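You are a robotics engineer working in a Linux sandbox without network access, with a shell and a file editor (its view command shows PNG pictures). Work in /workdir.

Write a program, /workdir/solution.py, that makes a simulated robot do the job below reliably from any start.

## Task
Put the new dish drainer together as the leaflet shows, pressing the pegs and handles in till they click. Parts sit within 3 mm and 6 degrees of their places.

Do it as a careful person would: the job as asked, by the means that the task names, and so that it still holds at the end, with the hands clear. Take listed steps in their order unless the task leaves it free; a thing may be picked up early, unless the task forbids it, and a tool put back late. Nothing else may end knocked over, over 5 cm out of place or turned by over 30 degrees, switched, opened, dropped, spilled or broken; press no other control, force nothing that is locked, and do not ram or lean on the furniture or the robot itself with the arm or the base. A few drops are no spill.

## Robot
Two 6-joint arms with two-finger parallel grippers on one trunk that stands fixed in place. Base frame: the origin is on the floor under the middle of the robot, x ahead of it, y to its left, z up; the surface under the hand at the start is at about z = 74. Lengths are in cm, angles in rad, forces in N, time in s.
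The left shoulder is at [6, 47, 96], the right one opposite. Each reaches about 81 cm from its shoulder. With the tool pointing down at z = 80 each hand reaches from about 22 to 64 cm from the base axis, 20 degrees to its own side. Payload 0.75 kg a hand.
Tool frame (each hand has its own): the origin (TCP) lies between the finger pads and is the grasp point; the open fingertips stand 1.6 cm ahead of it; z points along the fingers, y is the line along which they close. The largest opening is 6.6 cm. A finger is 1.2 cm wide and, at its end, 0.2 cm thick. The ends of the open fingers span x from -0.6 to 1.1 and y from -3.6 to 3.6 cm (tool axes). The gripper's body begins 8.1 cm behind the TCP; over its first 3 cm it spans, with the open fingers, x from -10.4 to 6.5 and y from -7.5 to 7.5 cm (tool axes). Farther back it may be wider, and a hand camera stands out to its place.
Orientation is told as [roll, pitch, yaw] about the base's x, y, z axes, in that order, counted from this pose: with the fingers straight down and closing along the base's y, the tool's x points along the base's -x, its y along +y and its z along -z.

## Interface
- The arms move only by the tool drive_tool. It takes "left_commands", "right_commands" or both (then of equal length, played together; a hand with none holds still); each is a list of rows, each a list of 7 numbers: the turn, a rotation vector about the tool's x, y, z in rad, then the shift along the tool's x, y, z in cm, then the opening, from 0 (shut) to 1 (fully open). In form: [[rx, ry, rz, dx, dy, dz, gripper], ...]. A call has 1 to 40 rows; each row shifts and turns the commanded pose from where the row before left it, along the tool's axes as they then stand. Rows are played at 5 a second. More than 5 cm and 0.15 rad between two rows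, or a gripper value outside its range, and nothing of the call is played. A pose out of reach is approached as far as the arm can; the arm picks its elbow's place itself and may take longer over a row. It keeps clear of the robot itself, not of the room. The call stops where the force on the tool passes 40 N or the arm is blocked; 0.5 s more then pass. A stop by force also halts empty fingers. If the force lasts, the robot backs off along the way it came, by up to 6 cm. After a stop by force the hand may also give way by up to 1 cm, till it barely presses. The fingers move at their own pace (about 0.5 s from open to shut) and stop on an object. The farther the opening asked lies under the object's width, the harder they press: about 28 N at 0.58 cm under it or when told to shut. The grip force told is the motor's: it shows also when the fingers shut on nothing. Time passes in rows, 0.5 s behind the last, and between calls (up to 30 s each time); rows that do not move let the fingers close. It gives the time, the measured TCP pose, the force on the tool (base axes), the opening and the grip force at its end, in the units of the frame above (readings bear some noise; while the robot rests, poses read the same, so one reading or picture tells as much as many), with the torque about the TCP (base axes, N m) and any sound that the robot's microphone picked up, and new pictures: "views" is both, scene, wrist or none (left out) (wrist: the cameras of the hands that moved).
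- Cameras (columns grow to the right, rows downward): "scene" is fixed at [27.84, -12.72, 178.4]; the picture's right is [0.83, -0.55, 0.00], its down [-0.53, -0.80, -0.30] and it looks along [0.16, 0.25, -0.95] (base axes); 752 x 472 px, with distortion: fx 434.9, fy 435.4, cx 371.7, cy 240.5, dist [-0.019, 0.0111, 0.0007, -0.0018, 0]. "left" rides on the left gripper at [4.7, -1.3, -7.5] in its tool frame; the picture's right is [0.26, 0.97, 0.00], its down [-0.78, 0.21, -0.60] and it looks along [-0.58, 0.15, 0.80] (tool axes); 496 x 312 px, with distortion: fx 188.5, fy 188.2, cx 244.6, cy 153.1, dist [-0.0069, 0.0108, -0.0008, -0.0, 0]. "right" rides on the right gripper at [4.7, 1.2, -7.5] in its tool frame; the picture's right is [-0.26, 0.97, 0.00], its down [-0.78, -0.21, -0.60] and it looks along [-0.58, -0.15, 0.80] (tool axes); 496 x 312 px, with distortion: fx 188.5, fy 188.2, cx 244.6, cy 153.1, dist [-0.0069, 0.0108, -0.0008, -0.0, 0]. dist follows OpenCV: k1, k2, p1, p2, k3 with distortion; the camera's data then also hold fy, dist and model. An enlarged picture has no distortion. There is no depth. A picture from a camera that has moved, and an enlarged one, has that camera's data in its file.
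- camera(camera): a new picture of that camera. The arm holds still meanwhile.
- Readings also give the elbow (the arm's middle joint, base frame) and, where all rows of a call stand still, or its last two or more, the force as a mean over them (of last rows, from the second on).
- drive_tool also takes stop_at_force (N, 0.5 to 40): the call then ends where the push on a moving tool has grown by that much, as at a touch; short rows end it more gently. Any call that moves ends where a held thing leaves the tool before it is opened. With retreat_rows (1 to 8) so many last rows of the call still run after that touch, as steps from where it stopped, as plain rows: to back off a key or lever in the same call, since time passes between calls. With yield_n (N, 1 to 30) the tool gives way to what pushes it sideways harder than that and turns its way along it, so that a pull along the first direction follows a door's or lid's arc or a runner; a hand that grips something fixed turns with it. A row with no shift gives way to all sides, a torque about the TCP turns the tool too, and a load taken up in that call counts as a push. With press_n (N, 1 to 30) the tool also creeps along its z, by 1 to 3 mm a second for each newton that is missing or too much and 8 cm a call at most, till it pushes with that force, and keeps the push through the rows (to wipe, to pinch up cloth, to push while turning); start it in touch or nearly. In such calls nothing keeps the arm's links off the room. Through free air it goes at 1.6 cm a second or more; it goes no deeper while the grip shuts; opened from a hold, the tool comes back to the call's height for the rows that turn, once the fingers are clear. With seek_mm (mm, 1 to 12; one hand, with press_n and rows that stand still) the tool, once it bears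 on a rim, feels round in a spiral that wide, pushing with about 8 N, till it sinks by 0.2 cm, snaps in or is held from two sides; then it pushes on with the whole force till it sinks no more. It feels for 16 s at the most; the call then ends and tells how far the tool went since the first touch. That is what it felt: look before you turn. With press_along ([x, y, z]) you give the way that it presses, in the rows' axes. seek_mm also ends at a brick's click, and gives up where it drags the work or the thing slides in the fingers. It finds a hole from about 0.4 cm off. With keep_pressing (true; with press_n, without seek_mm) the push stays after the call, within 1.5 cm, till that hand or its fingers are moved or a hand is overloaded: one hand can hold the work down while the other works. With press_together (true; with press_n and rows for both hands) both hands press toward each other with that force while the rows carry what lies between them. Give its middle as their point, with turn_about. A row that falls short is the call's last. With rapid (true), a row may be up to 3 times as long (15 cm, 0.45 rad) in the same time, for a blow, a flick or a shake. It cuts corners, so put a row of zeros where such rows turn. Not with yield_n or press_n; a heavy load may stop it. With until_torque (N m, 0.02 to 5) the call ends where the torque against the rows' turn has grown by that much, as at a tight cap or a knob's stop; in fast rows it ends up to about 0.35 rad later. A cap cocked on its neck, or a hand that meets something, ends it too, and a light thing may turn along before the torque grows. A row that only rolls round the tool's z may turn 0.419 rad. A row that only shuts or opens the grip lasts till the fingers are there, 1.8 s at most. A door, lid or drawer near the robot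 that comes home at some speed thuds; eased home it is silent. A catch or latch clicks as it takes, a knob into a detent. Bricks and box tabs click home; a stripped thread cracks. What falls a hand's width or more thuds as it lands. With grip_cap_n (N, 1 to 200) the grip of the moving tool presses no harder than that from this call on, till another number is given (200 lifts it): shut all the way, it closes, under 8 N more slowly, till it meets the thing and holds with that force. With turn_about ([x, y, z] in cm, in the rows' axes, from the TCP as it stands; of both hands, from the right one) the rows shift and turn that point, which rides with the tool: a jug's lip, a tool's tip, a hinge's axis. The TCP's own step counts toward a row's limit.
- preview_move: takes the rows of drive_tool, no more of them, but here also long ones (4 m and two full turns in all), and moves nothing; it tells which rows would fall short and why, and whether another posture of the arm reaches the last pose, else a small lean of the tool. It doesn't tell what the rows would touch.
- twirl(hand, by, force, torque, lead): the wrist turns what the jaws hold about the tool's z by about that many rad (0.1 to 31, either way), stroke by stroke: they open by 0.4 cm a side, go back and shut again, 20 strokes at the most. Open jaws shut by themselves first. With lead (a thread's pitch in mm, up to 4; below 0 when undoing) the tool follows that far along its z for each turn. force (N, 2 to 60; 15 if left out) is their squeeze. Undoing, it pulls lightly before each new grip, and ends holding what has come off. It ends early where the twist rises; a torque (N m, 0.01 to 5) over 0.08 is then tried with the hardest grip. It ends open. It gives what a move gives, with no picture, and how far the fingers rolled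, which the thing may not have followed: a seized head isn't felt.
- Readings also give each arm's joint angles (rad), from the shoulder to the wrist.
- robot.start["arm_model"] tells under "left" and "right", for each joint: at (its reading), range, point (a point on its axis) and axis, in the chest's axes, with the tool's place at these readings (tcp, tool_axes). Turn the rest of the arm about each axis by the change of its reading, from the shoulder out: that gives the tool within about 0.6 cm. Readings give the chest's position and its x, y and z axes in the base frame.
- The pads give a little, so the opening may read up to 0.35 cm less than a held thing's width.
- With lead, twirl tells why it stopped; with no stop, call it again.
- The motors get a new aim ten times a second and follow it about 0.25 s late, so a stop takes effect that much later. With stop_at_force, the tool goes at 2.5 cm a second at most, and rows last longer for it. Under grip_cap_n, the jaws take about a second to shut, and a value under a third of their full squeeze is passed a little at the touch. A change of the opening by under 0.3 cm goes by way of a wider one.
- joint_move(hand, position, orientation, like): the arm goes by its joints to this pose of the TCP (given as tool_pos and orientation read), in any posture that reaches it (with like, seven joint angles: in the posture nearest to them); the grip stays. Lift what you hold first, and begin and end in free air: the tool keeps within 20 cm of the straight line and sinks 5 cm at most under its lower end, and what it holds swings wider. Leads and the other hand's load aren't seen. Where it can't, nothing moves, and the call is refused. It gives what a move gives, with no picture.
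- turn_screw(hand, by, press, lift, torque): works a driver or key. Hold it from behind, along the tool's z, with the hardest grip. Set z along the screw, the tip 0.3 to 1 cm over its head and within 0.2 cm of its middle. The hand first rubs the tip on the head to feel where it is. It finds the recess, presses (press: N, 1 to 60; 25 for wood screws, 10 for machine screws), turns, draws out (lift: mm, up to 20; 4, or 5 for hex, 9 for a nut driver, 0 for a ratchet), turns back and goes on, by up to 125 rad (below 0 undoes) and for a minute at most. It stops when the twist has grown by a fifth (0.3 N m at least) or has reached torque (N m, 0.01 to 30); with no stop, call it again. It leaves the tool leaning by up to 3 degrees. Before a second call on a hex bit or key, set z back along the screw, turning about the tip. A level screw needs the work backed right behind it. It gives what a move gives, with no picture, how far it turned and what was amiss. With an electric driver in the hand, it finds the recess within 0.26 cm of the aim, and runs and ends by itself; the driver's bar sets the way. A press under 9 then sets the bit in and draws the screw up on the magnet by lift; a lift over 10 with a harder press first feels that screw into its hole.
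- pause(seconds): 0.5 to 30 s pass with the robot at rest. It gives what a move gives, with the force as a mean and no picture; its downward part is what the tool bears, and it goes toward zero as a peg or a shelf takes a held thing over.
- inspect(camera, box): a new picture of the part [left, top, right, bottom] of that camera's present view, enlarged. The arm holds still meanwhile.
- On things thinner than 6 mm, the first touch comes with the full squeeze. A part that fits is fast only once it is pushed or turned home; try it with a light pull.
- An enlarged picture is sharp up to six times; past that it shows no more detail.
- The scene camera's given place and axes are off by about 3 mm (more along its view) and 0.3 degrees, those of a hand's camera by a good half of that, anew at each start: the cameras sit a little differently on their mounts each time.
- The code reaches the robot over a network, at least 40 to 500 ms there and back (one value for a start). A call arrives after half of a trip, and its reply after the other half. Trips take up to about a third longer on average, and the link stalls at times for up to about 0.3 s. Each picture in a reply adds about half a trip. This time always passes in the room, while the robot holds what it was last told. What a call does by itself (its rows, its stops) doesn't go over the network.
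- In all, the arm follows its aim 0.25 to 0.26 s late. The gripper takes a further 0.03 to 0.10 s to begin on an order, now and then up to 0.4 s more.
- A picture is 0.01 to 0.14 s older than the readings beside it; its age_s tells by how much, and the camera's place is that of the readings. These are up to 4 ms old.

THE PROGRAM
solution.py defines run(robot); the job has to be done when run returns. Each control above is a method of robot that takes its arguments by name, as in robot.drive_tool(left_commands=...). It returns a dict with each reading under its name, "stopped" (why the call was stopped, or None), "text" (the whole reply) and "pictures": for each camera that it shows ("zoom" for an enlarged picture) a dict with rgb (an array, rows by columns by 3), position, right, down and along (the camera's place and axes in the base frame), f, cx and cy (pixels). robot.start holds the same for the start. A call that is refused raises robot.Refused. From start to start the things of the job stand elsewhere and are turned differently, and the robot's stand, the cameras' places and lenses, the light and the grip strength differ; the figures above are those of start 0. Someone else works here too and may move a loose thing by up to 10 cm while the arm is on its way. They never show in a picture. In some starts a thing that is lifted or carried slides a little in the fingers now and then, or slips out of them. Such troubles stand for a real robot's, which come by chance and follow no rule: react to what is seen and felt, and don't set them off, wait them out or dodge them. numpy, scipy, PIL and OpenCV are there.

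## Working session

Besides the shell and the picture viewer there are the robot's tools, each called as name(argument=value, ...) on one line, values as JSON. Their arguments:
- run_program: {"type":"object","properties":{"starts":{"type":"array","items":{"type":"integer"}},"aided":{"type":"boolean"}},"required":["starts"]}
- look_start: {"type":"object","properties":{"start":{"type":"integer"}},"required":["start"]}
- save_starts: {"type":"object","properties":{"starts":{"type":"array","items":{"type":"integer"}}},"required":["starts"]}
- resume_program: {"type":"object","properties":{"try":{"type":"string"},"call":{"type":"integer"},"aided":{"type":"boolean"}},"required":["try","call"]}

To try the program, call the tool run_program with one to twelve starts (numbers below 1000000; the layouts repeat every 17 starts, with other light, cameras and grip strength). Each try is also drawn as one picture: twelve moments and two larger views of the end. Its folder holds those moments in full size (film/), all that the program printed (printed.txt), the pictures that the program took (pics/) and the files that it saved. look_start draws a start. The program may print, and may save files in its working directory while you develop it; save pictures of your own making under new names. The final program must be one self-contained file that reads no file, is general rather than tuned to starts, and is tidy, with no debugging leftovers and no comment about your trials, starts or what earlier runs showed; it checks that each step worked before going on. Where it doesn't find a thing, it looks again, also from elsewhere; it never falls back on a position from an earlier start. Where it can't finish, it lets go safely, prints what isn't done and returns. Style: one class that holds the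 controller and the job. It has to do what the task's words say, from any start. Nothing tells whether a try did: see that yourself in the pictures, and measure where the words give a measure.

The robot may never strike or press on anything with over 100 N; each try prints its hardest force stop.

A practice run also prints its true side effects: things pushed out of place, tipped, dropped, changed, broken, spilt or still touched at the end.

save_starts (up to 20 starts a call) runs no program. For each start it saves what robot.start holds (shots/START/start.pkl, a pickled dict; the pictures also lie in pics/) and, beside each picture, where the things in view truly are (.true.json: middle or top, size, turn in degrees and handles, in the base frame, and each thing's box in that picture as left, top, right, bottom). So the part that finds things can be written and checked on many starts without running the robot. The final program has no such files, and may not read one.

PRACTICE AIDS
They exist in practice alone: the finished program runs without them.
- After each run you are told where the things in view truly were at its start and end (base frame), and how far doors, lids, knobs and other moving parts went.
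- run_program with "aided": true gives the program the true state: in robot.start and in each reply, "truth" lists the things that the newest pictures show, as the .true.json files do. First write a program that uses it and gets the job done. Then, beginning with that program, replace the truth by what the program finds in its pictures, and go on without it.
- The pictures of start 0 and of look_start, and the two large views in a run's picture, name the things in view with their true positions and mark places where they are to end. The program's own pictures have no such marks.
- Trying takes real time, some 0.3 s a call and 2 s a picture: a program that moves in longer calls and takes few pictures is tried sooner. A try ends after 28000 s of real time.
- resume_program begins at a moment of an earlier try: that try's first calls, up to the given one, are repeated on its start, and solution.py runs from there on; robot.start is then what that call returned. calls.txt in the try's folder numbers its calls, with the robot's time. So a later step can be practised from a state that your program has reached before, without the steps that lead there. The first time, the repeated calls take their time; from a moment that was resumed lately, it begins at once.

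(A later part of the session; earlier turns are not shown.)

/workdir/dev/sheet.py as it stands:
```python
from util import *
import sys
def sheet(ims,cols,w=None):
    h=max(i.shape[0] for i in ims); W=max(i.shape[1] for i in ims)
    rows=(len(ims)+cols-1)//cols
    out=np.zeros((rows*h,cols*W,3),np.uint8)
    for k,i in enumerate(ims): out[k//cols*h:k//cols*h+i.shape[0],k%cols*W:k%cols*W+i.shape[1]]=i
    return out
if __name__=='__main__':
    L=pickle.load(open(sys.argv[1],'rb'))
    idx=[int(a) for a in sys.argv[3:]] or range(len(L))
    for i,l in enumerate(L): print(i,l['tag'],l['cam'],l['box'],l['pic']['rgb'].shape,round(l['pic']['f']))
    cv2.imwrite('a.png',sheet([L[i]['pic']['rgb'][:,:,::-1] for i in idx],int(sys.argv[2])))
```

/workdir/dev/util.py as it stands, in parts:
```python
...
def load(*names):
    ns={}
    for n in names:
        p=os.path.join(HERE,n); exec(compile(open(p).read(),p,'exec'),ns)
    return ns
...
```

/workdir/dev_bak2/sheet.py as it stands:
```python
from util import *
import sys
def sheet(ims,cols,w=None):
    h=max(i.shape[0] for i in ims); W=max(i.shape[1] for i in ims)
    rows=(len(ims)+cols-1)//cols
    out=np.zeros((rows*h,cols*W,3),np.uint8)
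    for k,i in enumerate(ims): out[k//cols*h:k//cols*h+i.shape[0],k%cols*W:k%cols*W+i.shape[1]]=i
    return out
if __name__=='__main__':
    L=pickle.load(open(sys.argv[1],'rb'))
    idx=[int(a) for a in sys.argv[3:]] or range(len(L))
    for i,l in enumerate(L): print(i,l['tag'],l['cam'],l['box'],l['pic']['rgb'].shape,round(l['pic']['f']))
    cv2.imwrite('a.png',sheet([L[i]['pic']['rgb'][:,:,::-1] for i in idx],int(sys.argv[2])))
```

```bash
cd /workdir; sed -n 311,600p dev/f_job.py; cat dev/g_dev.py; cat dev/build.py dev/lg.sh dev/p1.py dev/p2.py
```

```text
    def offset(self, part, place):
        """How the part lies off the place, in the place's axes."""
        return step_between(np.eye(4), inverse(place) @ self.place_of(part))

    def insert(self, hand, part, host, place):
        """Sets the held part into the dish's socket at this place, and presses it home."""
        self.travel(hand, self.aim(part, place, CARRY))
        self.sight(hand, self.group(host), wide=True)
        self.go(hand, self.aim(part, place, CARRY), self.aim(part, place, 3.0), pace=1.5, learn=0.5)
        middle = np.zeros(2)
        for attempt in range(4):
            self.sight(hand, self.group(host))
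            self.settle(hand, self.aim(part, place, 1.75, middle), part.at[:3, 3], 0.12)
            self.note("over", attempt, self.offset(part, place), self.truth(part, place))
            if self.feel_in(hand, part, host, place, middle):
                self.note("RESULT", part.kind, attempt)
                return
            pitch = self.offset(part, place)[4]
            if part.kind in ARCHES and abs(pitch) > 0.04:
                middle[0] += 0.15 * np.sign(pitch)
            self.relax(hand)
            self.go(hand, lifted(self.tool(hand), 2.6 - self.offset(part, place)[2]), pace=0.5)
        raise RuntimeError(f"the {part.kind} does not go in")

    def feel_in(self, hand, part, host, place, middle):
        """Lowers the part and slides it over the socket's rim till it sinks in; tells whether it is home."""
        self.snapped, drift, level = False, np.zeros(2), None
        self.go(hand, self.aim(part, place, 0.8, middle), pace=0.3)
        self.note("down", self.offset(part, place), self.truth(part, place))
        for aside in middle + SEARCH:
            for _ in range(3):
                sunk = self.bear(hand, 3, self.aim(part, place, 0, aside - drift))
                here = self.offset(part, place)
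                self.note("touch", aside, here, self.truth(part, place))
                if sunk < 0.1 or here[2] < 0.7:
                    break
            if level is None:
                level = math.inf if part.kind == "peg" else max(0.8, here[2] - 0.3)
            if self.snapped or here[2] < level:
                if self.press_home(hand, part, host, place, aside):
                    return True
                here = self.offset(part, place)
                if abs(here[4]) > 0.04 or math.hypot(*here[:2]) > 0.9:
                    return False
                level = here[2] - 0.25
            drift = np.clip(drift + 0.5 * (here[:2] - aside), -0.3, 0.3)
        return False

    def press_home(self, hand, part, host, place, aside):
        """Presses the part down; tells whether it has clicked or, if it is one that doesn't, is seen to sit on the socket's floor."""
        clicks = part.kind in CLICKING and host == "base"
        height = self.offset(part, place)[2]
        if not clicks and height > 0.2:
            self.go(hand, self.aim(part, place, max(-0.1, height - 0.6), aside), pace=0.25)
        for force in (6, 9, 12, 15, 18) if clicks else (4, 6, 8):
            if self.snapped:
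                break
            sunk = self.bear(hand, force, self.aim(part, place, 0, aside))
            here = self.offset(part, place)
            self.note("push", force, here, self.truth(part, place))
            if math.hypot(*here[:2]) > 0.9 or (not clicks and here[2] < 0.25 and sunk < 0.15) or (force > 10 and here[2] > 0.9):
                break
        self.relax(hand)
        if self.snapped:
            return True
        part.pressed = True
        self.sight(hand, self.group(host))
        here = self.offset(part, place)
        self.note("seated", here, self.truth(part, place))
        return not clicks and here[2] < 0.4 and math.hypot(*here[:2]) < 0.6 and abs(here[4]) < 0.07

    def stand(self, hand, part, place):
        """Lowers the held part till it stands at this place."""
        self.travel(hand, self.aim(part, place, CARRY + FLOOR_Z))
        self.wrist_view(hand)
        self.go(hand, self.aim(part, place, CARRY + FLOOR_Z), self.aim(part, place, 2.5), pace=1.5, learn=0.7)
        self.settle(hand, self.aim(part, place, 1.5), part.at[:3, 3], 0.4)
        self.go(hand, self.aim(part, place, 0.3), pace=0.4)
        for _ in range(8):
            if self.bear(hand, 4, self.aim(part, place, 0)) < 0.08:
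                break
        self.relax(hand)
        self.note("stood", self.offset(part, place))

    def put(self, hand, part, host, place):
        """Puts the held part at this place, in a dish or on the table, and lets go of it."""
        if host:
            self.insert(hand, part, host, place)
            at = inverse(self.dishes[host]) @ place
        else:
            self.stand(hand, part, place)
            T = self.place_of(part)
            at = flat(*T[:2, 3], place[2, 3], yaw_of(T))
        self.set_opening(hand, GRIP[part.kind][3 if host == "base" else 2])
        part.host, part.at = host, at
        self.rise(hand)

    def grasp_costs(self, hand, part, tools, opening):
        return self.effort(hand, lifted(tools, CARRY)) + crowding(tools, opening, balls_of(self.standing(part)))

    def choose(self, part, places):
        """The cheapest way to take the part to the place given for each hand: its cost, the hand, the grasp and its style."""
        (poses, styles), options = GRASPS[part.kind], []
        for hand, place in places.items():
            picks = self.grasp_costs(hand, part, self.place_of(part) @ poses, GRIP[part.kind][2])
            totals = styles + part.tried[hand] + picks.min(1) + self.grasp_costs(hand, part, place @ poses, GRIP[part.kind][3]).min(1)
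            style = np.argmin(totals)
            options.append((totals[style], hand, poses[style, np.argmin(picks[style])], style))
        return min(options, key=lambda option: option[0])

    def best_turn(self, hand, part, place):
        """The cost of bringing the held part to the place, and the turn of the place that suits the hand best."""
        count = GRASPS[part.kind][0].shape[1]
        places = np.array([place @ flat(0, 0, 0, 2 * math.pi * k / count) for k in range(count)])
        costs = self.grasp_costs(hand, part, places @ inverse(part.at), GRIP[part.kind][3])
        return costs.min(), places[np.argmin(costs)]

    def fit(self, seat, part):
        """Fetches this part, or any of the right kind, and seats it."""
        places = dict.fromkeys(SHOULDER, self.dishes["base"] @ seat_pose(seat))
        parts = [part] if part else [p for p in self.parts if p.kind == seat[0] and p.host != "base"]
        cost, hand, G, style, part = min([(*self.choose(p, places), p) for p in parts], key=lambda option: option[0])
        self.note("FIT", seat, hand, cost, tilt_of(G @ TOOL_DOWN))
        if cost > 12:
            raise RuntimeError(f"the {part.kind} cannot be taken to its seat")
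        part.seat = seat
        part.tried[hand][style] += 0.7
        self.pick(hand, part, G)
        self.deliver(hand, part)

    def deliver(self, hand, part):
        """Seats the held part. Where that is out of reach, or has failed twice, the part goes back."""
        part.rounds += 1
        cost, place = self.best_turn(hand, part, self.dishes["base"] @ seat_pose(part.seat)) if part.seat else (NEVER, None)
        if cost > 14 or part.rounds > 2:
            host, at = part.home
            self.put(hand, part, host, self.best_turn(hand, part, self.dishes[host] @ at if host else at)[1])
            return
        things = self.group("base")
        self.put(hand, part, "base", place)
        self.filled.append(part.seat)
        self.troubles = self.drags = 0
        self.devcheck(hand, part, things)

    def set_aside(self, cup, course):
        """Stands a cup on free ground, out of the way of the drags to come."""
        drags = [move for move in course if move.path]
        room = np.minimum(self.open_ground - 1.5, MAP_X[:, None] - self.edge)
        for T in [self.dishes[tray] for tray in HOLDERS]:
            room = np.minimum(room, gaps_to(T, (14.5, 11.5), 1.8))
        for T in [self.dishes["base"]] + [T for move in drags for T in move.path]:
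            room = np.minimum(room, gaps_to(T, (17, 11.5), 1.65) - 1.5)
        cells = grid(MAP_X, MAP_Y)
        for point in [(T @ move.hold[0])[:2, 3] for move in drags for T in move.path]:
            room = np.minimum(room, np.linalg.norm(cells - point, axis=1).reshape(room.shape) - 9)
        for _, T in self.standing(cup):
            room = np.minimum(room, np.linalg.norm(cells - T[:2, 3], axis=1).reshape(room.shape) - 5)
        options = []
        for hand in SHOULDER:
            far = np.linalg.norm(cells - SHOULDER[hand][:2], axis=1).reshape(room.shape)
            worth = np.minimum(room, 6.5) - 0.02 * np.abs(far - 38) - 9 * ((far > 55) | (far < 26) | (np.abs(MAP_Y) > 56)) - 1.5 * ~self.in_sight
            x, y, _ = peaks(worth[None], 1, 0)[0]
            place = flat(x, y, TABLE_Z, yaw_of(self.dishes["peg_tray"]))
            cost, _, G, _ = self.choose(cup, {hand: place})
            options.append((cost + 3 * max(0, 4.5 - worth.max()) ** 2, hand, G, place))
        cost, hand, G, place = min(options, key=lambda option: option[0])
        self.note("ASIDE", hand, cost, cup.at[:2, 3], place[:2, 3])
        if cost > 12:
            raise RuntimeError("there is no room to set a cup aside")
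        cup.seat = None
        self.pick(hand, cup, G)
        self.put(hand, cup, None, self.best_turn(hand, cup, place)[1])

    def drag(self, hand, hold, path):
        """Slides the base along the path."""
        G, width, _ = hold
        arm = self.arms[hand]
        self.come_over(hand, self.dishes["base"] @ G, self.group("base"), width + 1.35, 3.6)
        self.settle(hand, lifted(self.dishes["base"] @ G, 2.4), within=0.25)
        self.settle(hand, self.dishes["base"] @ G)
        found = self.set_opening(hand, 0)
        self.note("hold", found, width, self.state[hand + "_grip_force"])
        if abs(found - width) < 0.45:
            tools = [lifted(T @ G, 0.1) for T in path[1:]]
            self.go(hand, *tools, pace=0.9)
            for _ in range(3):
                miss = step_between(self.tool(hand), tools[-1]) * [1, 1, 0, 0, 0, 1]
                self.note("dragged", miss, self.state[hand + "_opening"], self.truth(None, None))
                if math.hypot(*miss[:2]) + 15 * abs(miss[5]) < 0.6:
                    break
                self.drive(hand, [moved(arm.aim, miss * k / 3) for k in (1, 2, 3, 3, 3)])
            self.relax(hand)
            T = self.tool(hand) @ inverse(G)
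            self.dishes["base"] = flat(*T[:2, 3], TABLE_Z, yaw_of(T))
        self.set_opening(hand, width + 1.0)
        self.rise(hand)
        if abs(found - width) >= 0.45:
            raise RuntimeError("the fingers missed the base")

    # ------------------------------------------------------------ planning

    def plan(self):
        """The drags of the base and the seatings that finish the job, in the leaflet's order."""
        loose, trays = [p for p in self.parts if p.host != "base"], [self.dishes[tray] for tray in HOLDERS]
        cups = [p for p in loose if p.kind == "cup"]
        gaps = np.min([self.open_ground] + [gaps_to(T, (14.5, 11.5), 1.8) for T in trays], axis=0)
        near_cups = np.min([np.full(gaps.shape, 99.0)] + [gaps_to(cup.at, (2.6, 2.6), 0.6) for cup in cups], axis=0)
        lattice = base_lattice(self.dishes["base"], gaps, near_cups, self.edge)
        heights = height_map(balls_of([(p.kind, self.place_of(p)) for p in loose if p.host]), trays)
        margins, reaches = np.where(np.arange(len(lattice.poses)) == lattice.here, 0, 0.7), {}

        def reach(hand, seat):
            if (hand, seat) not in reaches:
                places = lattice.poses @ seat_pose(seat)
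                near = (np.linalg.norm(places[:, :2, 3] - SHOULDER[hand][:2], axis=1) < 73) & (places[:, 0, 3] > self.edge + 0.5)
                bases, tools = lattice.poses[near], seat_pose(seat) @ GRASPS[seat[0]][0]
                costs = self.effort(hand, bases[:, None, None] @ lifted(tools, CARRY), margins[near, None, None]) if near.any() else np.zeros((0, *tools.shape[:2]))
                for k in np.ndindex(tools.shape[:2]):
                    able = costs[(..., *k)] < 6
                    costs[(able, *k)] += 3 * bumps(bases[able], tools[k], GRIP[seat[0]][3], heights)
                reaches[hand, seat] = near, costs
            return reaches[hand, seat]

        def seating(seat, part, done):
            kind, costs = seat[0], np.full(len(lattice.poses), NEVER)
            poses, styles = GRASPS[kind]
            crowd = crowding(seat_pose(seat) @ poses, GRIP[kind][3], balls_of([(other[0], seat_pose(other)) for other in done]))
            sources = np.array([self.place_of(p) for p in ([part] if part else loose) if p.kind == kind])
            for hand in SHOULDER:
                picks = styles + self.effort(hand, lifted(sources[:, None, None] @ poses, CARRY)).min(2).mean(0)
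                if picks.min() < 8:
                    near, puts = reach(hand, seat)
                    costs[near] = np.minimum(costs[near], (puts + crowd + picks[:, None]).min((1, 2)))
            return np.where(costs < 10, costs, NEVER) + lattice.unease

        steps = []
        for kind in dict.fromkeys(seat[0] for seat in SEATS if seat not in self.filled):
            seats = [seat for seat in SEATS if seat[0] == kind and seat not in self.filled]
            parts = [cups, cups[::-1]] if kind == "cup" else [[None] * len(seats)]
            steps.append([list(zip(order, those)) for order in (seats, seats[::-1]) for those in parts])
        course, total = cheapest_course(lattice, hold_graph(lattice, heights, self.effort), steps, self.filled, seating, 1.5 * self.drags)
        self.note("PLAN", total, len(lattice.poses), *[(m.hand, m.hold[0][:2, 3], m.hold[2], m.path[-1][:2, 3], math.degrees(yaw_of(m.path[-1]))) if m.path else m.seat[0] + str(SEATS.index(m.seat)) for m in course])
        if not course:
            raise RuntimeError("no place for the base brings its seats within reach")
        return course

    def in_the_way(self, cup, move):
        balls = balls_of([(cup.kind, cup.at)])
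        return any(at_cells(gaps_to(T, (17, 11.5), 1.65), cup.at[:2, 3]) < 4.6 or clearance(T @ move.hold[0], FULL_OPENING, balls) < 1.2 for T in move.path)

    def follow(self, course):
        """Does the course up to and with its first drag."""
        for k, move in enumerate(course):
            if not move.path:
                self.fit(move.seat, move.part)
                if move.seat not in self.filled:
                    raise RuntimeError(f"the {move.seat[0]} had to go back")
                continue
            for cup in [p for p in self.parts if not p.host]:
                if self.in_the_way(cup, move):
                    self.set_aside(cup, course[k:])
            self.drag(move.hand, move.hold, move.path)
            self.drags += 1
            return

    def run(self):
        while len(self.filled) < len(SEATS) and self.troubles < 6:
            try:
                self.survey()
                loaded = [hand for hand in SHOULDER if self.held(hand)]
                for hand in loaded:
                    self.check_grip(hand)
                    self.deliver(hand, self.held(hand))
                if not loaded:
                    self.follow(self.plan())
            except (RuntimeError, self.robot.Refused) as trouble:
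                print(trouble)
                self.note("TROUBLE", str(trouble))
                self.troubles += 1
        for hand in SHOULDER:
            self.park(hand)
        self.note("END", len(self.filled), self.verdict())


def run(robot):
    DrainerJob(robot).run()
import pickle
np.set_printoptions(precision=2, suppress=True, linewidth=200)
LOG = open("log.txt", "w"); VIEWS = []
NCALL = [0]
def _note(self, *a, view=None, reply=None):
    if reply is not None:
        NCALL[0] += 1
        if reply.get('truth'): self._truthlist = reply['truth']
        if 'zoom' in reply.get('pictures', {}) and 'heard' not in reply['text']: return
        odd = [l for l in reply['text'].split('\n') if not l.startswith(('time', 'left', 'right', 'chest')) and l.strip()]
        if odd: print('   TEXT', ' / '.join(odd)[:300], file=LOG, flush=True)
        return
    def f(x):
        if isinstance(x, np.ndarray) and x.shape == (6,): return "[%.2f %.2f %.2f | %.1f %.1f %.1f]" % (*x[:3], *np.degrees(x[3:]))
        if isinstance(x, float): return "%.2f" % x
        if isinstance(x, tuple): return "(" + " ".join(map(f, x)) + ")"
        return str(x)
    tag = ""
    if view is not None:
        tag = "#%d" % len(VIEWS); VIEWS.append(1)
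        raw = view.rgb.astype(np.uint8)[:, :, ::-1]
        im = cv2.resize(raw, None, fx=2, fy=2, interpolation=cv2.INTER_LINEAR)
        for px, n, way, w in view.drawn:
            for p, nn, aa, b in zip(px, n, way, w):
                q = (p + 0.5) * 2 - 0.5; t = nn[::-1] * [1, -1] * 1.2
                cv2.line(im, tuple(np.rint((q - t) * 8).astype(int)), tuple(np.rint((q + t) * 8).astype(int)), (0, 255, 0) if b > 0.2 and abs(aa) < 1.2 else (255, 0, 255), 1, cv2.LINE_AA, 3)
        cv2.putText(im, tag + " " + str(a[0]), (5, im.shape[0] - 8), 0, 0.8, (0, 255, 255), 2)
        cv2.imwrite("v%03d.jpg" % (len(VIEWS) - 1), im)
    print("%.0f/%d" % (self.state["time"], NCALL[0]), *map(f, a), tag, file=LOG, flush=True)
DrainerJob.note = _note
_mv = make_view
def make_view(p):
    v = _mv(p); v.drawn = []; return v
_reg = register
def register(view, *a, **k):
    n = len(view.fits); out = _reg(view, *a, **k)
    for rows, E in view.fits[n:]:
        if len(rows): view.drawn.append(match_edges(view, rows, E, 2.5))
    return out
KIND = {'drainer base': 'base', 'tall plate hoop': 'tall', 'low plate hoop': 'low', 'cutlery cup': 'cup', 'tumbler peg': 'peg', 'drainer handle': 'handle'}
def true_things(truth):
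    return [(KIND[t['name']], flat(*t['centre'][:2], t['foot_top_z'][0], np.radians(t['yaw'] + (90 if KIND[t['name']] in ('tall', 'low', 'handle') else 0)))) for t in truth if t['name'] in KIND]
def true_survey(job):
    W = true_things(job.robot.camera(camera='scene')['truth'])
    job.dishes['base'] = [T for k, T in W if k == 'base'][0]
    H = [T for k, T in W if k in ('tall', 'low')]; P = [T for k, T in W if k == 'peg']; G = [T for k, T in W if k == 'handle']
    job.dishes['hoop_tray'] = flat(*np.mean([T[:2, 3] for T in H], 0), 74, wrap(yaw_of(H[0]), np.pi))
    job.dishes['peg_tray'] = flat(*np.mean([T[:2, 3] for T in P], 0), 74, wrap(yaw_of(G[0]), np.pi)) @ pose((10.5, 0, 0))
    for p, T in zip(job.parts[-2:], [T for k, T in W if k == 'cup']): p.at = T
def _truth(self, part, place):
    tr = self.state.get('truth')
    if not tr: return ''
    out = ''
    b = [t for t in tr if t['name'] == 'drainer base']
    if b:
        self._tb = flat(*b[0]['centre'][:2], 74, np.radians(b[0]['yaw']))
    if part is not None:
        S = getattr(self, '_tb', self.dishes['base']) @ inverse(self.dishes['base']) @ place
        c = [t for t in tr if KIND.get(t['name']) == part.kind]
        if c:
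            t = min(c, key=lambda t: np.linalg.norm(np.array(t['centre'][:2]) - S[:2, 3]))
            out = 'TRUE d %s z %.1f yaw %.0f tilt %s' % ((np.array(t['centre'][:2]) - S[:2, 3]) @ S[:2, :2], t['centre'][2] - t['size'][2] / 2 - 74.4, np.degrees(wrap(np.radians(t['yaw']) - yaw_of(S), np.pi / 2)), t['tilt'])
    if b: out += ' base %s %s' % (b[0]['centre'][:2], b[0]['yaw'])
    return out
DrainerJob.truth = _truth
def _devcheck(self, hand, part, things):
    try: view = self.sight(hand, things)
    except RuntimeError: return
    P = self.place_of(part)
    steps = np.array([np.r_[P[:3, :3] @ s[:3], P[:3, :3] @ s[3:]] for s in np.array([(0, 0, .6, 0, .115, 0), (0, 0, .6, 0, -.115, 0), (0, 0, 1.2, 0, 0, 0), (0, 0, .6, .115, 0, 0), (0, 0, .6, -.115, 0, 0)])])
    E, score = register(view, [(part.kind, P, 1.15)], (), P, [0.2, 0.2, 0.6, 0.08, 0.08, 0.03], steps)
    self.note("CHECK", part.kind, score, step_between(np.eye(4), inverse(P) @ E @ P), self.truth(part, P), view=view)
DrainerJob.devcheck = _devcheck
def _verdict(self):
    tr = self.robot.camera(camera='scene').get('truth')
    if not tr: return ''
    b = [t for t in tr if t['name'] == 'drainer base'][0]; B = flat(*b['centre'][:2], 74, np.radians(b['yaw'])); bad = []
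    for seat in SEATS:
        S = B @ seat_pose(seat); c = [t for t in tr if KIND.get(t['name']) == seat[0]]
        if not c: bad.append(seat); continue
        t = min(c, key=lambda t: np.linalg.norm(np.array(t['centre'][:2]) - S[:2, 3]))
        d = np.linalg.norm(np.array(t['centre'][:2]) - S[:2, 3]); z = t['centre'][2] - t['size'][2] / 2 - 74.4
        if d > 0.35 or z > 0.3 or t['tilt'] > 4: bad.append((seat[0], round(d, 2), round(z, 2), t['tilt']))
    return 'VERDICT ' + (str(bad) if bad else 'ok')
DrainerJob.verdict = _verdict
import sys,os
HERE=os.path.dirname(os.path.abspath(__file__))
open('/workdir/solution.py','w').write(''.join(open(os.path.join(HERE,n)).read() for n in sys.argv[1:]))
# lg.sh run from to [pattern to drop]
awk -F'[/ ]' -v a=$2 -v b=$3 '{if ($1 ~ /^[0-9]+$/) t=$1; if (t>=a && t<=b) print}' /workdir/runs/$1/log.txt | grep -v -e "${4:-settle}" | sed 's/ base \[.*\] [-0-9.]*//; s/  */ /g' | cut -c1-${W:-170}
from util import *
from sheet import sheet
import time
os.chdir('/workdir'); os.makedirs('/tmp/p',exist_ok=True); os.chdir('/tmp/p')
S=load('a_geom.py','b_model.py','c_vision.py','d_arm.py','e_survey.py','e_zplan.py','f_job.py','g_dev.py'); globals().update(S); S['LOG']=sys.stdout
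os.chdir('/workdir')
EDGE={12:23,13:23,14:28,15:23,16:23}
def mkjob(L):
    st=pickle.load(open(f'shots/{L}/start.pkl','rb'))
    R=SimpleNamespace(start=st); job=DrainerJob(R)
    if L<12:
        D=pickle.load(open(f'runs/015_start{L+17}/survey.pkl','rb')); job.dishes=dict(D['dishes'])
        for p,T in zip(job.parts[-2:],D['cups']): p.at=T
        v=make_view(D['full']); m=colours(v); job.edge=table_edge(v,m)
        job.open_ground,job.in_sight=open_ground(v,m,job.standing()+list(job.dishes.items()),job.edge); return job
    else:
        R.camera=lambda camera:{'truth':json.load(open(f'shots/{L}/pics/000_scene.true.json'))['things']}
        true_survey(job); job.edge=EDGE[L]; cells=np.zeros((len(MAP_X),len(MAP_Y)),np.uint8); cells[MAP_X>job.edge+42]=1
    job.open_ground=CELL*(cv2.distanceTransform(1-cells,cv2.DIST_L2,5)-cv2.distanceTransform(cells,cv2.DIST_L2,5))
    job.in_sight=np.ones(job.open_ground.shape,bool)
    return job
def pic(job,course):
    k=3; im=cv2.resize(np.where(job.open_ground<0,90,230).astype(np.uint8)[::-1,::-1],None,fx=1.5,fy=1.5,interpolation=0); im=cv2.cvtColor(im,cv2.COLOR_GRAY2BGR)
    def P(p): return np.rint(np.stack([(MAP_Y[-1]-p[...,1])*k,(MAP_X[-1]-p[...,0])*k],-1)).astype(np.int32)
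    def box(T,h,c): cv2.polylines(im,[P(carry(T,[(h[0],h[1],0),(-h[0],h[1],0),(-h[0],-h[1],0),(h[0],-h[1],0)]))],True,c,1,cv2.LINE_AA)
    cv2.polylines(im,[P(np.array([[job.edge,-66],[job.edge,70]]))],False,(0,0,0))
    for t in HOLDERS: box(job.dishes[t],(14.5,11.5),(0,150,200))
    for p in job.parts:
        if p.kind=='cup': box(p.at,(2.6,2.6),(0,0,255))
    cols=[(0,0,0),(255,0,0),(0,160,0),(200,0,200),(0,200,200),(0,0,200)]
    def base(T,c): box(T,(17,11.5),c); box(T@flat(9.5,3.7,0),(3,6.5),c)
    base(job.dishes['base'],cols[0]); n=0
    for m in course:
        if m.path:
            n+=1; base(m.path[-1],cols[n%6]); cv2.polylines(im,[P(np.array([(T@m.hold[0])[:3,3] for T in m.path]))],False,cols[n%6],2)
    return im
if __name__=='__main__':
    ims=[]
    for L in [int(a) for a in sys.argv[1:]] or range(17):
        job=mkjob(L); t0=time.time(); print('L',L,'edge',job.edge,end=' ')
        try: course=job.plan()
        except RuntimeError as e: print(e); course=[]
        print('   %.1fs'%(time.time()-t0)); im=pic(job,course); cv2.putText(im,str(L),(5,20),0,0.7,(0,0,255),2); ims.append(im)
    cv2.imwrite('a.png',sheet(ims,4))
import sys; a=sys.argv[1:]; sys.argv=sys.argv[:1]
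from p1 import *
for L in [int(x) for x in a] or range(17):
    job=mkjob(L); print('L',L,end=' ')
    def pick(hand,part,G): part.host,part.at=hand,inverse(G)
    def put(hand,part,host,place): part.host,part.at=host,place; print('   in sight',at_cells(job.in_sight,place[:2,3]))
    job.pick,job.put=pick,put
    course=job.plan()
    try:
        for k,m in enumerate(course):
            if m.path:
                for cup in [p for p in job.parts if not p.host]:
                    if job.in_the_way(cup,m): job.set_aside(cup,course[k:])
                job.dishes['base']=m.path[-1]
            else:
                p=m.part or next(p for p in job.parts if p.kind==m.seat[0] and p.host!='base'); p.host,p.at='base',seat_pose(m.seat)
    except RuntimeError as e: print('   FAIL',e)
```

```bash
cd /workdir; ls runs | tail -40 | tr '\n' ' '; echo; python - <<'E'
import pickle,numpy as np
np.set_printoptions(precision=2,suppress=True)
for L in range(17):
    st=pickle.load(open(f'shots/{L}/start.pkl','rb')); p=st['pictures']['scene']
    print(L,np.array(p['position']),np.array(p['along']),round(p['f']),p['rgb'].shape, st['left_tool_pos'], st['right_tool_pos'])
print(st.keys())
print(st['arm_model'])
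E
sh dev/lg.sh 017_start46 0 2000 'settle\|touch\|push\|held\|over\|down' | head -80
```

```text
008_start7 009_start1 009_start13 009_start6 009_start9 010_start9 011_start9 012_start9 013_start9 014_start12 015_start17 015_start18 015_start19 015_start20 015_start21 015_start22 015_start23 015_start24 015_start25 015_start26 015_start27 015_start28 016_start0 016_start13 016_start2 016_start4 016_start5 016_start9 017_start35 017_start37 017_start38 017_start40 017_start41 017_start42 017_start44 017_start45 017_start46 017_start48 017_start49 017_start50 
0 [ 27.84 -12.72 178.4 ] [ 0.16  0.25 -0.95] 435 (472, 752, 3) [36.32, 30.69, 103.61] [35.0, -3.57, 98.75]
1 [ 10.91 -53.28 153.89] [ 0.42  0.52 -0.75] 465 (472, 752, 3) [32.51, 13.89, 101.66] [36.5, -20.18, 97.48]
2 [ 32.03  46.22 176.64] [ 0.09 -0.29 -0.95] 467 (472, 752, 3) [38.95, 36.06, 105.1] [28.24, -5.76, 105.96]
3 [ 22.68  19.33 177.35] [ 0.14 -0.23 -0.96] 462 (472, 752, 3) [34.17, 8.6, 101.0] [36.43, -25.33, 106.28]
4 [ 23.13 -37.61 190.94] [ 0.2  0.4 -0.9] 543 (472, 752, 3) [43.93, 38.18, 105.99] [37.36, -65.16, 102.05]
5 [ 18.04 -23.67 212.29] [ 0.23  0.15 -0.96] 625 (472, 752, 3) [33.78, 10.04, 98.87] [31.68, -15.64, 102.18]
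6 [-17.43  75.93 184.32] [ 0.42 -0.48 -0.77] 625 (472, 752, 3) [38.22, 24.01, 101.28] [28.17, -5.99, 105.11]
7 [ 12.05  15.15 216.8 ] [ 0.23 -0.05 -0.97] 625 (472, 752, 3) [34.26, 28.51, 98.68] [28.74, -1.81, 103.86]
8 [ 20.96  -8.55 182.87] [ 0.23  0.12 -0.96] 499 (472, 752, 3) [38.1, 27.65, 103.51] [27.64, -8.2, 104.44]
9 [ 22.24   4.88 185.58] [ 0.14 -0.02 -0.99] 555 (472, 752, 3) [30.33, 18.2, 107.99] [33.22, -11.52, 101.05]
10 [ 32.7  -20.48 179.37] [ 0.12  0.19 -0.98] 426 (472, 752, 3) [37.85, 17.52, 99.52] [37.29, -18.69, 102.37]
11 [ 16.69  20.49 175.91] [ 0.21 -0.26 -0.94] 530 (472, 752, 3) [33.98, 9.13, 98.9] [35.19, -22.52, 106.88]
12 [ 22.3   -9.08 182.85] [ 0.17  0.08 -0.98] 480 (472, 752, 3) [38.74, 15.29, 95.08] [33.71, -10.24, 102.7]
13 [ 13.66  19.14 175.15] [ 0.25 -0.28 -0.93] 496 (472, 752, 3) [33.56, 10.83, 98.52] [40.29, -30.1, 104.8]
14 [  8.78 -10.47 211.2 ] [ 0.28  0.11 -0.95] 625 (472, 752, 3) [27.09, 10.02, 106.26] [33.36, -11.37, 103.68]
15 [  8.79 -16.32 217.52] [ 0.22  0.07 -0.97] 625 (472, 752, 3) [33.55, 10.83, 101.79] [32.51, -13.68, 99.64]
16 [ 15.41   9.65 193.58] [ 0.2  -0.04 -0.98] 597 (472, 752, 3) [31.1, 16.77, 104.68] [36.41, -66.34, 94.15]
dict_keys(['stopped', 'text', 'time', 'left_tool_pos', 'left_orientation', 'left_force', 'left_wrist_torque', 'left_opening', 'left_grip_force', 'left_joint angles', 'left_elbow', 'right_tool_pos', 'right_orientation', 'right_force', 'right_wrist_torque', 'right_opening', 'right_grip_force', 'right_joint angles', 'right_elbow', 'chest position', 'chest axes', 'pictures', 'arm_model'])
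{'left': {'at': [0.87685, 0.12252, 0.0, 1.46189, 0.00244, 1.57254, 0.87424], 'range': [[-3.05433, 3.05433], [-1.81514, 1.22173], [0.0, 0.0], [0.03491, 3.10669], [-3.05433, 3.05433], [-1.8326, 2.19911], [-3.05433, 3.05433]], 'point': [[6.0, 47.0, -4.81], [6.0, 47.0, 0.0], [6.0, 47.0, 0.0], [12.13, 39.64, 29.05], [24.92, 24.26, 28.77], [31.31, 16.58, 28.64], [31.19, 16.68, 18.16]], 'axis': [[0.0, 0.0, -1.0], [0.7687, 0.6396, 0.0], [0.0, 0.0, 0.0], [0.7687, 0.6396, 0.0], [-0.6395, 0.7686, 0.0137], [0.7687, 0.6396, -0.0024], [0.0117, -0.0103, 0.9999]], 'slides': [False, False, False, False, False, False, False], 'tcp': [31.09, 16.78, 8.66], 'tool_axes': [[-0.9999, 0.0017, 0.0109], [0.0018, 0.9999, 0.0102], [-0.0109, 0.0103, -0.9999]]}, 'right': {'at': [-0.56636, 0.09564, 0.0, 1.85703, 0.00035, 1.21964, -0.56444], 'range': [[-3.05433, 3.05433], [-1.81514, 1.22173], [0.0, 0.0], [0.03491, 3.10669], [-3.05433, 3.05433], [-1.8326, 2.19911], [-3.05433, 3.05433]], 'point': [[6.0, -47.0, -4.8], [6.0, -47.0, 0.0], [6.0, -47.0, 0.0], [13.42, -51.72, 29.29], [29.08, -61.68, 21.84], [36.91, -66.66, 18.11], [36.64, -66.48, 7.64]], 'axis': [[0.0, 0.0, 1.0], [0.5366, 0.8438, 0.0], [0.0, 0.0, 0.0], [0.5366, 0.8438, 0.0], [0.7831, -0.4979, -0.3727], [0.5367, 0.8438, 0.0003], [-0.0258, 0.0168, -0.9995]], 'slides': [False, False, False, False, False, False, False], 'tcp': [36.4, -66.32, -1.85], 'tool_axes': [[-0.9997, 0.0026, 0.025], [0.003, 0.9999, 0.0167], [-0.025, 0.0168, -0.9995]]}}
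11/3 survey base 0.34 [44.76 0.58] 0.33 
11/3 survey hoop_tray 0.36 [46.44 34.76] -3.28 
11/3 survey peg_tray 0.57 [ 48.35 -27.32] 2.93 
11/4 survey cup 0.80 [ 44.16 -22.38 74.4 ] 41.84 
11/5 survey cup 0.68 [ 33.1 -45.96 74. ] 4.60 
11/5 surveyed #0
11/5 PLAN 8.02 1610 (left [-15.6 -0.25] 0 [33.51 4.33] -89.67) tall0 tall1 tall2 low5 low4 low3 cup7 cup6 handle9 (left [-10.55 -8.88] 0 [42.26 1.83] -22.17) handle8 peg1
36/7 hand base 0.67 [0.55 0.00 -0.09 | -0.8 0.1 2.0] #1
40/9 hand base 0.65 [0.58 -0.06 -0.16 | -0.5 -0.0 2.2] #2
49/13 hold 2.77 2.80 33.40 
63/15 dragged [-0.05 0.13 -0.00 | 0.0 0.0 -1.9] 2.77 
65/16 dragged [-0.07 0.11 -0.00 | 0.0 0.0 -1.5] 2.77 
80/21 survey base 0.36 [33.97 4.03] -87.37 
80/21 survey hoop_tray 0.32 [46.92 36.04] -6.54 
80/21 survey peg_tray 0.57 [ 48.17 -27.82] 4.30 
80/22 survey cup 0.79 [ 43.9 -23.03 74.4 ] 43.25 
80/23 survey cup 0.68 [ 33.1 -45.96 74. ] 4.59 
80/23 surveyed #3
80/23 PLAN 8.92 370 tall0 tall1 tall2 low5 low4 low3 cup7 cup6 handle9 (left [-10.55 -8.88] 0 [35.22 1.53] -64.87) handle8 peg10 peg11 peg12 peg13 
80/23 FIT (tall -11.80 4.20 1.57) left 0.00 0.00 
100/25 hand hoop_tray 0.74 [0.10 -0.25 -0.09 | -0.4 -0.1 2.3] #4
103/27 hand hoop_tray 0.73 [0.07 -0.23 -0.07 | -0.3 -0.0 2.4] #5
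103/27 part 0.86 [-0.02 -0.10 0.00 | -0.7 -0.0 0.1] 
110/30 grip 0.61 33.30 
116/33 hand base 0.69 [0.42 -0.39 -0.21 | -0.4 -0.0 2.1] #6
120/35 hand base 0.71 [0.49 -0.38 -0.22 | -0.4 0.1 2.2] #7
135/43 hand base 0.74 [0.58 -0.32 -0.23 | -0.4 0.2 2.1] #8
135/43 seated [0.00 -0.10 -0.10 | 0.3 0.1 -0.1] TRUE d [ 0.12 -0.11] z 0.1 yaw 0 tilt 1 
135/43 RESULT tall 0 
140/46 hand base 0.68 [0.54 -0.32 -0.21 | -0.5 0.2 2.1] #9
140/46 CHECK tall 0.92 [-0.03 -0.13 0.15 | -0.5 -0.2 -0.1] TRUE d [ 0.12 -0.01] z 0.1 yaw 0 tilt 0 #10
140/46 FIT (tall -8.90 4.20 1.57) left 0.00 0.00 
144/48 hand hoop_tray 0.74 [0.28 -0.19 -0.04 | -0.5 0.7 2.2] #11
146/50 hand hoop_tray 0.74 [0.29 -0.17 -0.05 | -0.6 0.8 2.3] #12
146/50 part 0.82 [-0.05 -0.12 0.00 | -0.8 0.3 0.1] 
153/53 grip 0.65 33.20 
161/57 hand base 0.73 [0.45 -0.21 -0.25 | -0.7 -0.2 1.9] #13
165/59 hand base 0.75 [0.49 -0.28 -0.24 | -0.8 -0.0 2.1] #14
180/67 hand base 0.72 [0.50 -0.31 -0.26 | -0.6 0.0 2.1] #15
180/67 seated [-0.04 -0.08 -0.14 | 0.4 -0.1 -0.1] TRUE d [ 0.07 -0.11] z 0.1 yaw 0 tilt 1 
180/67 RESULT tall 0 
185/70 hand base 0.70 [0.48 -0.27 -0.22 | -0.7 -0.0 2.1] #16
185/70 CHECK tall 0.88 [-0.05 -0.12 0.15 | -0.8 -0.3 -0.1] TRUE d [ 0.07 -0.01] z 0.1 yaw 0 tilt 0 #17
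185/70 FIT (tall -6.00 4.20 1.57) left 0.00 0.00 
190/72 hand hoop_tray 0.72 [0.26 -0.27 -0.07 | -0.0 0.5 2.5] #18
192/74 hand hoop_tray 0.73 [0.26 -0.26 -0.09 | -0.1 0.5 2.5] #19
192/74 part 0.82 [-0.07 -0.12 0.00 | -0.8 0.4 0.0] 
204/79 grip 0.66 33.20 
211/82 hand base 0.73 [0.41 -0.20 -0.21 | -0.8 -0.1 1.9] #20
215/84 hand base 0.74 [0.49 -0.23 -0.21 | -0.9 -0.1 2.1] #21
234/94 hand base 0.68 [0.51 -0.27 -0.22 | -0.8 -0.1 2.1] #22
234/94 seated [-0.04 -0.09 -0.12 | -0.6 0.0 -0.1] TRUE d [ 0.02 -0.01] z 0.1 yaw 0 tilt 0 
234/94 RESULT tall 0 
239/97 hand base 0.69 [0.48 -0.21 -0.20 | -0.9 -0.1 2.1] #23
239/97 CHECK tall 0.91 [-0.04 -0.12 0.20 | -0.9 -0.1 -0.1] TRUE d [ 0.02 -0.01] z 0.1 yaw 0 tilt 0 #24
239/97 FIT (low 2.70 4.20 1.57) left 0.12 0.20 
242/99 hand hoop_tray 0.59 [0.27 -0.10 -0.04 | -1.0 -0.1 2.3] #25
246/101 hand hoop_tray 0.55 [0.28 -0.09 -0.09 | -1.0 -0.2 2.5] #26
246/101 part 0.84 [-0.02 -0.05 -0.00 | -0.5 0.2 0.0] 
258/106 grip 0.65 33.50 
265/109 hand base 0.72 [0.54 -0.14 -0.12 | -1.0 -0.2 2.0] #27
269/111 hand base 0.68 [0.58 -0.29 -0.20 | -0.3 -0.2 2.1] #28
287/121 hand base 0.69 [0.58 -0.30 -0.19 | -0.1 -0.4 2.2] #29
287/121 seated [0.24 0.10 -0.27 | -1.8 -2.6 -0.1] TRUE d [-0.03 0.18] z 0.1 yaw 0 tilt 2 
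287/121 RESULT low 0 
292/124 hand base 0.65 [0.58 -0.24 -0.17 | -0.7 -0.1 2.1] #30
292/124 CHECK low 0.94 [-0.00 -0.11 0.12 | -0.5 -0.2 -0.1] TRUE d [-0.04 -0.02] z 0.1 yaw 0 tilt 0 #31
292/124 FIT (low -0.20 4.20 1.57) left 0.00 0.00 
297/126 hand hoop_tray 0.62 [0.21 -0.26 -0.12 | -0.2 0.2 2.4] #32
300/128 hand hoop_tray 0.62 [0.16 -0.23 -0.12 | -0.2 0.0 2.5] #33
300/128 part 0.85 [-0.00 -0.00 -0.00 | -0.1 -0.3 0.1] 
307/131 grip 0.66 33.10 
318/134 hand base 0.66 [0.43 -0.39 -0.15 | -0.2 -0.3 2.1] #34
322/136 hand base 0.64 [0.67 -0.29 -0.19 | -0.6 0.4 2.0] #35
345/148 hand base 0.66 [0.76 -0.28 -0.14 | -0.5 0.5 1.9] #36
345/148 seated [0.00 -0.03 -0.06 | -0.7 -0.2 -0.3] TRUE d [0.08 0.02] z 0.1 yaw 0 tilt 0 
345/148 RESULT low 0 
350/151 hand base 0.59 [0.68 -0.35 -0.17 | -0.4 0.1 2.0] #37
350/151 CHECK low 0.96 [0.03 -0.11 0.12 | -0.7 0.2 -0.1] TRUE d [0.08 0.02] z 0.1 yaw 0 tilt 0 #38
350/151 FIT (low -3.10 4.20 1.57) left 0.44 0.12 
```

```bash
cd /workdir; ls runs/017_start46 runs/017_start46/pics | head -70 | tr '\n' ' '; cat dev/vs.py dev/util.py
```

```text
runs/017_start46: calls.txt film film.png log.txt pics printed.txt solution.py v000.jpg v001.jpg v002.jpg v003.jpg v004.jpg v005.jpg v006.jpg v007.jpg v008.jpg v009.jpg v010.jpg v011.jpg v012.jpg v013.jpg v014.jpg v015.jpg v016.jpg v017.jpg v018.jpg v019.jpg v020.jpg v021.jpg v022.jpg v023.jpg v024.jpg v025.jpg v026.jpg v027.jpg v028.jpg v029.jpg v030.jpg v031.jpg v032.jpg v033.jpg v034.jpg v035.jpg v036.jpg v037.jpg v038.jpg v039.jpg v040.jpg v041.jpg v042.jpg v043.jpg v044.jpg v045.jpg v046.jpg v047.jpg v048.jpg v049.jpg v050.jpg v051.jpg v052.jpg v053.jpg v054.jpg v055.jpg v056.jpg v057.jpg v058.jpg v059.jpg v060.jpg v061.jpg from sheet import *
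d=sys.argv[1]; cols=int(sys.argv[2]); sc=float(sys.argv[3])
ims=[cv2.resize(cv2.imread(f'{d}/v{int(a):03d}.jpg'),None,fx=sc,fy=sc,interpolation=cv2.INTER_AREA) for a in sys.argv[4:]]
cv2.imwrite('/workdir/a.png',sheet(ims,cols))
import os,sys,pickle,json,glob
HERE=os.path.dirname(os.path.abspath(__file__))
def load(*names):
    ns={}
    for n in names:
        p=os.path.join(HERE,n); exec(compile(open(p).read(),p,'exec'),ns)
    return ns
import numpy as np, cv2
np.set_printoptions(precision=3,suppress=True,linewidth=200)
def readpic(png):
    p=json.load(open(png[:-4]+'.json')); p={k:(np.array(v) if isinstance(v,list) else v) for k,v in p.items()}
    p['rgb']=cv2.imread(png)[:,:,::-1].copy(); return p
def draw(S,view,items,scale=2,gamma=0.8):
    im=cv2.resize((255*(view.rgb/255.)**gamma).astype(np.uint8)[:,:,::-1],None,fx=scale,fy=scale,interpolation=cv2.INTER_CUBIC).copy()
    for rows,T in items:
        if not len(rows): continue
        px,n,way,w=S['match_edges'](view,rows,T,2.5)
        for p,nn,a,b in zip(px,n,way,w):
            q=(p+0.5)*scale-0.5; t=nn[::-1]*[1,-1]*1.5
            col=(0,255,0) if b>0.2 and abs(a)<1.2 else (255,0,255)
            cv2.line(im,tuple(np.rint((q-t)*8).astype(int)),tuple(np.rint((q+t)*8).astype(int)),col,1,cv2.LINE_AA,3)
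    return im
```

```bash
cd /workdir; python dev/vs.py runs/017_start46 2 0.55 0 3; for d in runs/015_* runs/016_* runs/017_*; do f=$(ls $d/pics/*scene.json 2>/dev/null| head -1); [ -n "$f" ] && python -c "
import json,sys
p=json.load(open('$f')); print('$d',[round(x) for x in p['position']],p['along'],round(p['f']))"; done; ls runs/017_start46/pics | head; sh dev/lg.sh 017_start46 440 2000 'settle\|touch\|push\|held\|over\|down' | tail -62
```

```text
runs/015_start17 [29, 4, 182] [0.1231, 0.0517, -0.9911] 456
runs/015_start18 [27, 1, 194] [0.2141, -0.0115, -0.9767] 625
runs/015_start19 [28, 46, 176] [0.1379, -0.2942, -0.9458] 480
runs/015_start20 [12, 13, 176] [0.2378, -0.1602, -0.958] 521
runs/015_start21 [-27, -94, 204] [0.4393, 0.5927, -0.6751] 625
runs/015_start22 [31, 53, 164] [0.1745, -0.5147, -0.8394] 457
runs/015_start23 [5, 28, 213] [0.2945, -0.1466, -0.9443] 625
runs/015_start24 [26, -3, 183] [0.1516, 0.157, -0.9759] 464
runs/015_start25 [19, -73, 141] [0.283, 0.7495, -0.5984] 522
runs/015_start26 [21, 27, 181] [0.1451, -0.1952, -0.97] 522
runs/015_start27 [16, -30, 211] [0.2217, 0.1981, -0.9548] 625
runs/015_start28 [7, -30, 211] [0.2452, 0.1704, -0.9544] 625
runs/016_start0 [28, -13, 178] [0.1644, 0.2479, -0.9547] 435
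runs/016_start13 [14, 19, 175] [0.2528, -0.2801, -0.9261] 496
runs/016_start2 [32, 46, 177] [0.0945, -0.2886, -0.9528] 467
runs/016_start4 [23, -38, 191] [0.1991, 0.3972, -0.8959] 543
runs/016_start5 [18, -24, 212] [0.2322, 0.1534, -0.9605] 625
runs/016_start9 [22, 5, 186] [0.1383, -0.0188, -0.9902] 555
runs/017_start35 [35, -32, 175] [0.155, 0.3034, -0.9402] 438
runs/017_start37 [19, 11, 179] [0.1684, -0.1389, -0.9759] 481
runs/017_start38 [27, 16, 183] [0.1807, -0.0219, -0.9833] 530
runs/017_start40 [22, -8, 180] [0.1497, 0.1415, -0.9785] 468
runs/017_start41 [24, 12, 184] [0.1862, -0.031, -0.982] 578
runs/017_start42 [20, -17, 181] [0.2414, 0.2169, -0.9459] 521
runs/017_start44 [-16, 67, 178] [0.4601, -0.5095, -0.7271] 625
runs/017_start45 [19, 19, 177] [0.1806, -0.2459, -0.9523] 516
runs/017_start46 [-32, 71, 167] [0.5595, -0.5161, -0.6486] 625
runs/017_start48 [-24, -94, 207] [0.4045, 0.5663, -0.7181] 625
runs/017_start49 [20, -22, 183] [0.1651, 0.1915, -0.9675] 443
runs/017_start50 [11, -17, 181] [0.2288, 0.2188, -0.9486] 522
000_left.json
000_left.png
000_right.json
000_right.png
000_scene.json
000_scene.png
005_zoom.json
005_zoom.png
006_zoom.json
006_zoom.png
560/246 CHECK handle 0.77 [-0.08 -0.11 0.77 | -0.9 0.6 -0.2] TRUE d [ 0. -0.02] z 0.0 yaw 0 tilt 0 #65
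571/249 hand base 0.75 [0.66 -0.01 -0.14 | -0.6 0.3 2.0] #66
575/251 hand base 0.71 [0.62 -0.01 -0.21 | -0.7 0.1 2.1] #67
582/254 hold 5.25 5.25 32.80 
585/255 dragged [-1.01 -2.20 0.00 | -0.0 -0.0 10.9] 5.25 
586/256 dragged [-1.01 -2.19 0.00 | -0.0 0.0 10.8] 5.25 
587/257 dragged [-1.01 -2.18 0.00 | -0.0 0.0 10.8] 5.25 
602/265 survey base 0.29 [38.83 0.9 ] -129.36 
602/265 survey hoop_tray 0.56 [46.83 36.12] -6.71 
602/265 survey peg_tray 0.62 [ 48.41 -33.75] 9.37 
 TEXT heard: pop
618/269 survey base 0.09 [ 21.72 -17.62] 55.75 
 TEXT stops so far: 1, the hardest at 41 N / stopped in row 2 (left hand): the force on the tool passed its limit at 41 N (the readings are from after the stop); the comm
626/271 TROUBLE the left arm was stopped: stopped in row 2 (left hand): the force on the tool passed its limit at 41 N (the readings are from after the stop); the command
 TEXT stops so far: 1, the hardest at 41 N
 TEXT stops so far: 1, the hardest at 41 N
637/274 survey base 0.07 [ 12.1 -53.86] -88.56 
637/274 survey hoop_tray 0.32 [47.19 37.66] 177.43 
637/274 survey peg_tray 0.60 [ 48.48 -34.11] 9.88 
 TEXT stops so far: 1, the hardest at 41 N
653/276 survey base 0.30 [61.22 28.67] -97.30 
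653/276 surveyed #68
653/276 PLAN inf 43700 
653/276 TROUBLE no place for the base brings its seats within reach 
 TEXT stops so far: 1, the hardest at 41 N
682/278 survey base 0.07 [ 10.82 -57.4 ] 89.87 
682/278 survey hoop_tray 0.32 [47.19 37.64] 177.41 
682/278 survey peg_tray 0.60 [ 48.49 -34.11] 9.90 
 TEXT stops so far: 1, the hardest at 41 N
700/280 survey base 0.31 [61.09 28.88] -96.49 
700/280 surveyed #69
700/280 PLAN inf 43748 
700/280 TROUBLE no place for the base brings its seats within reach 
 TEXT stops so far: 1, the hardest at 41 N
723/282 survey base 0.07 [ 10.82 -57.39] 89.86 
723/282 survey hoop_tray 0.32 [47.18 37.68] 177.59 
723/282 survey peg_tray 0.60 [ 48.47 -34.1 ] 9.87 
 TEXT stops so far: 1, the hardest at 41 N
739/284 survey base 0.31 [61.01 29.17] -95.67 
739/284 surveyed #70
739/284 PLAN inf 43246 
739/284 TROUBLE no place for the base brings its seats within reach 
 TEXT stops so far: 1, the hardest at 41 N
766/286 survey base 0.08 [ 13.75 -65.57] -91.91 
766/286 survey hoop_tray 0.32 [47.18 37.63] -2.59 
766/286 survey peg_tray 0.60 [ 48.47 -34.1 ] 9.88 
 TEXT stops so far: 1, the hardest at 41 N
783/288 survey base 0.31 [60.95 29.16] -95.28 
783/288 surveyed #71
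783/288 PLAN inf 42052 
783/288 TROUBLE no place for the base brings its seats within reach 
 TEXT stops so far: 1, the hardest at 41 N
807/290 survey base 0.07 [ 10.82 -57.41] 89.91 
807/290 survey hoop_tray 0.32 [47.18 37.67] -2.37 
807/290 survey peg_tray 0.60 [ 48.47 -34.1 ] 9.89 
 TEXT stops so far: 1, the hardest at 41 N
824/292 survey base 0.32 [60.81 29.5 ] -94.21 
824/292 surveyed #72
824/292 PLAN inf 41656 
824/292 TROUBLE no place for the base brings its seats within reach 
 TEXT stops so far: 1, the hardest at 41 N
848/293 END 9 VERDICT [('cup', np.float64(0.93), 1.15, 19), ('handle', np.float64(30.38), 0.25, 0), ('peg', np.float64(49.99), -0.0, 0), ('peg', np.float64(43.05), -0.0, 
```

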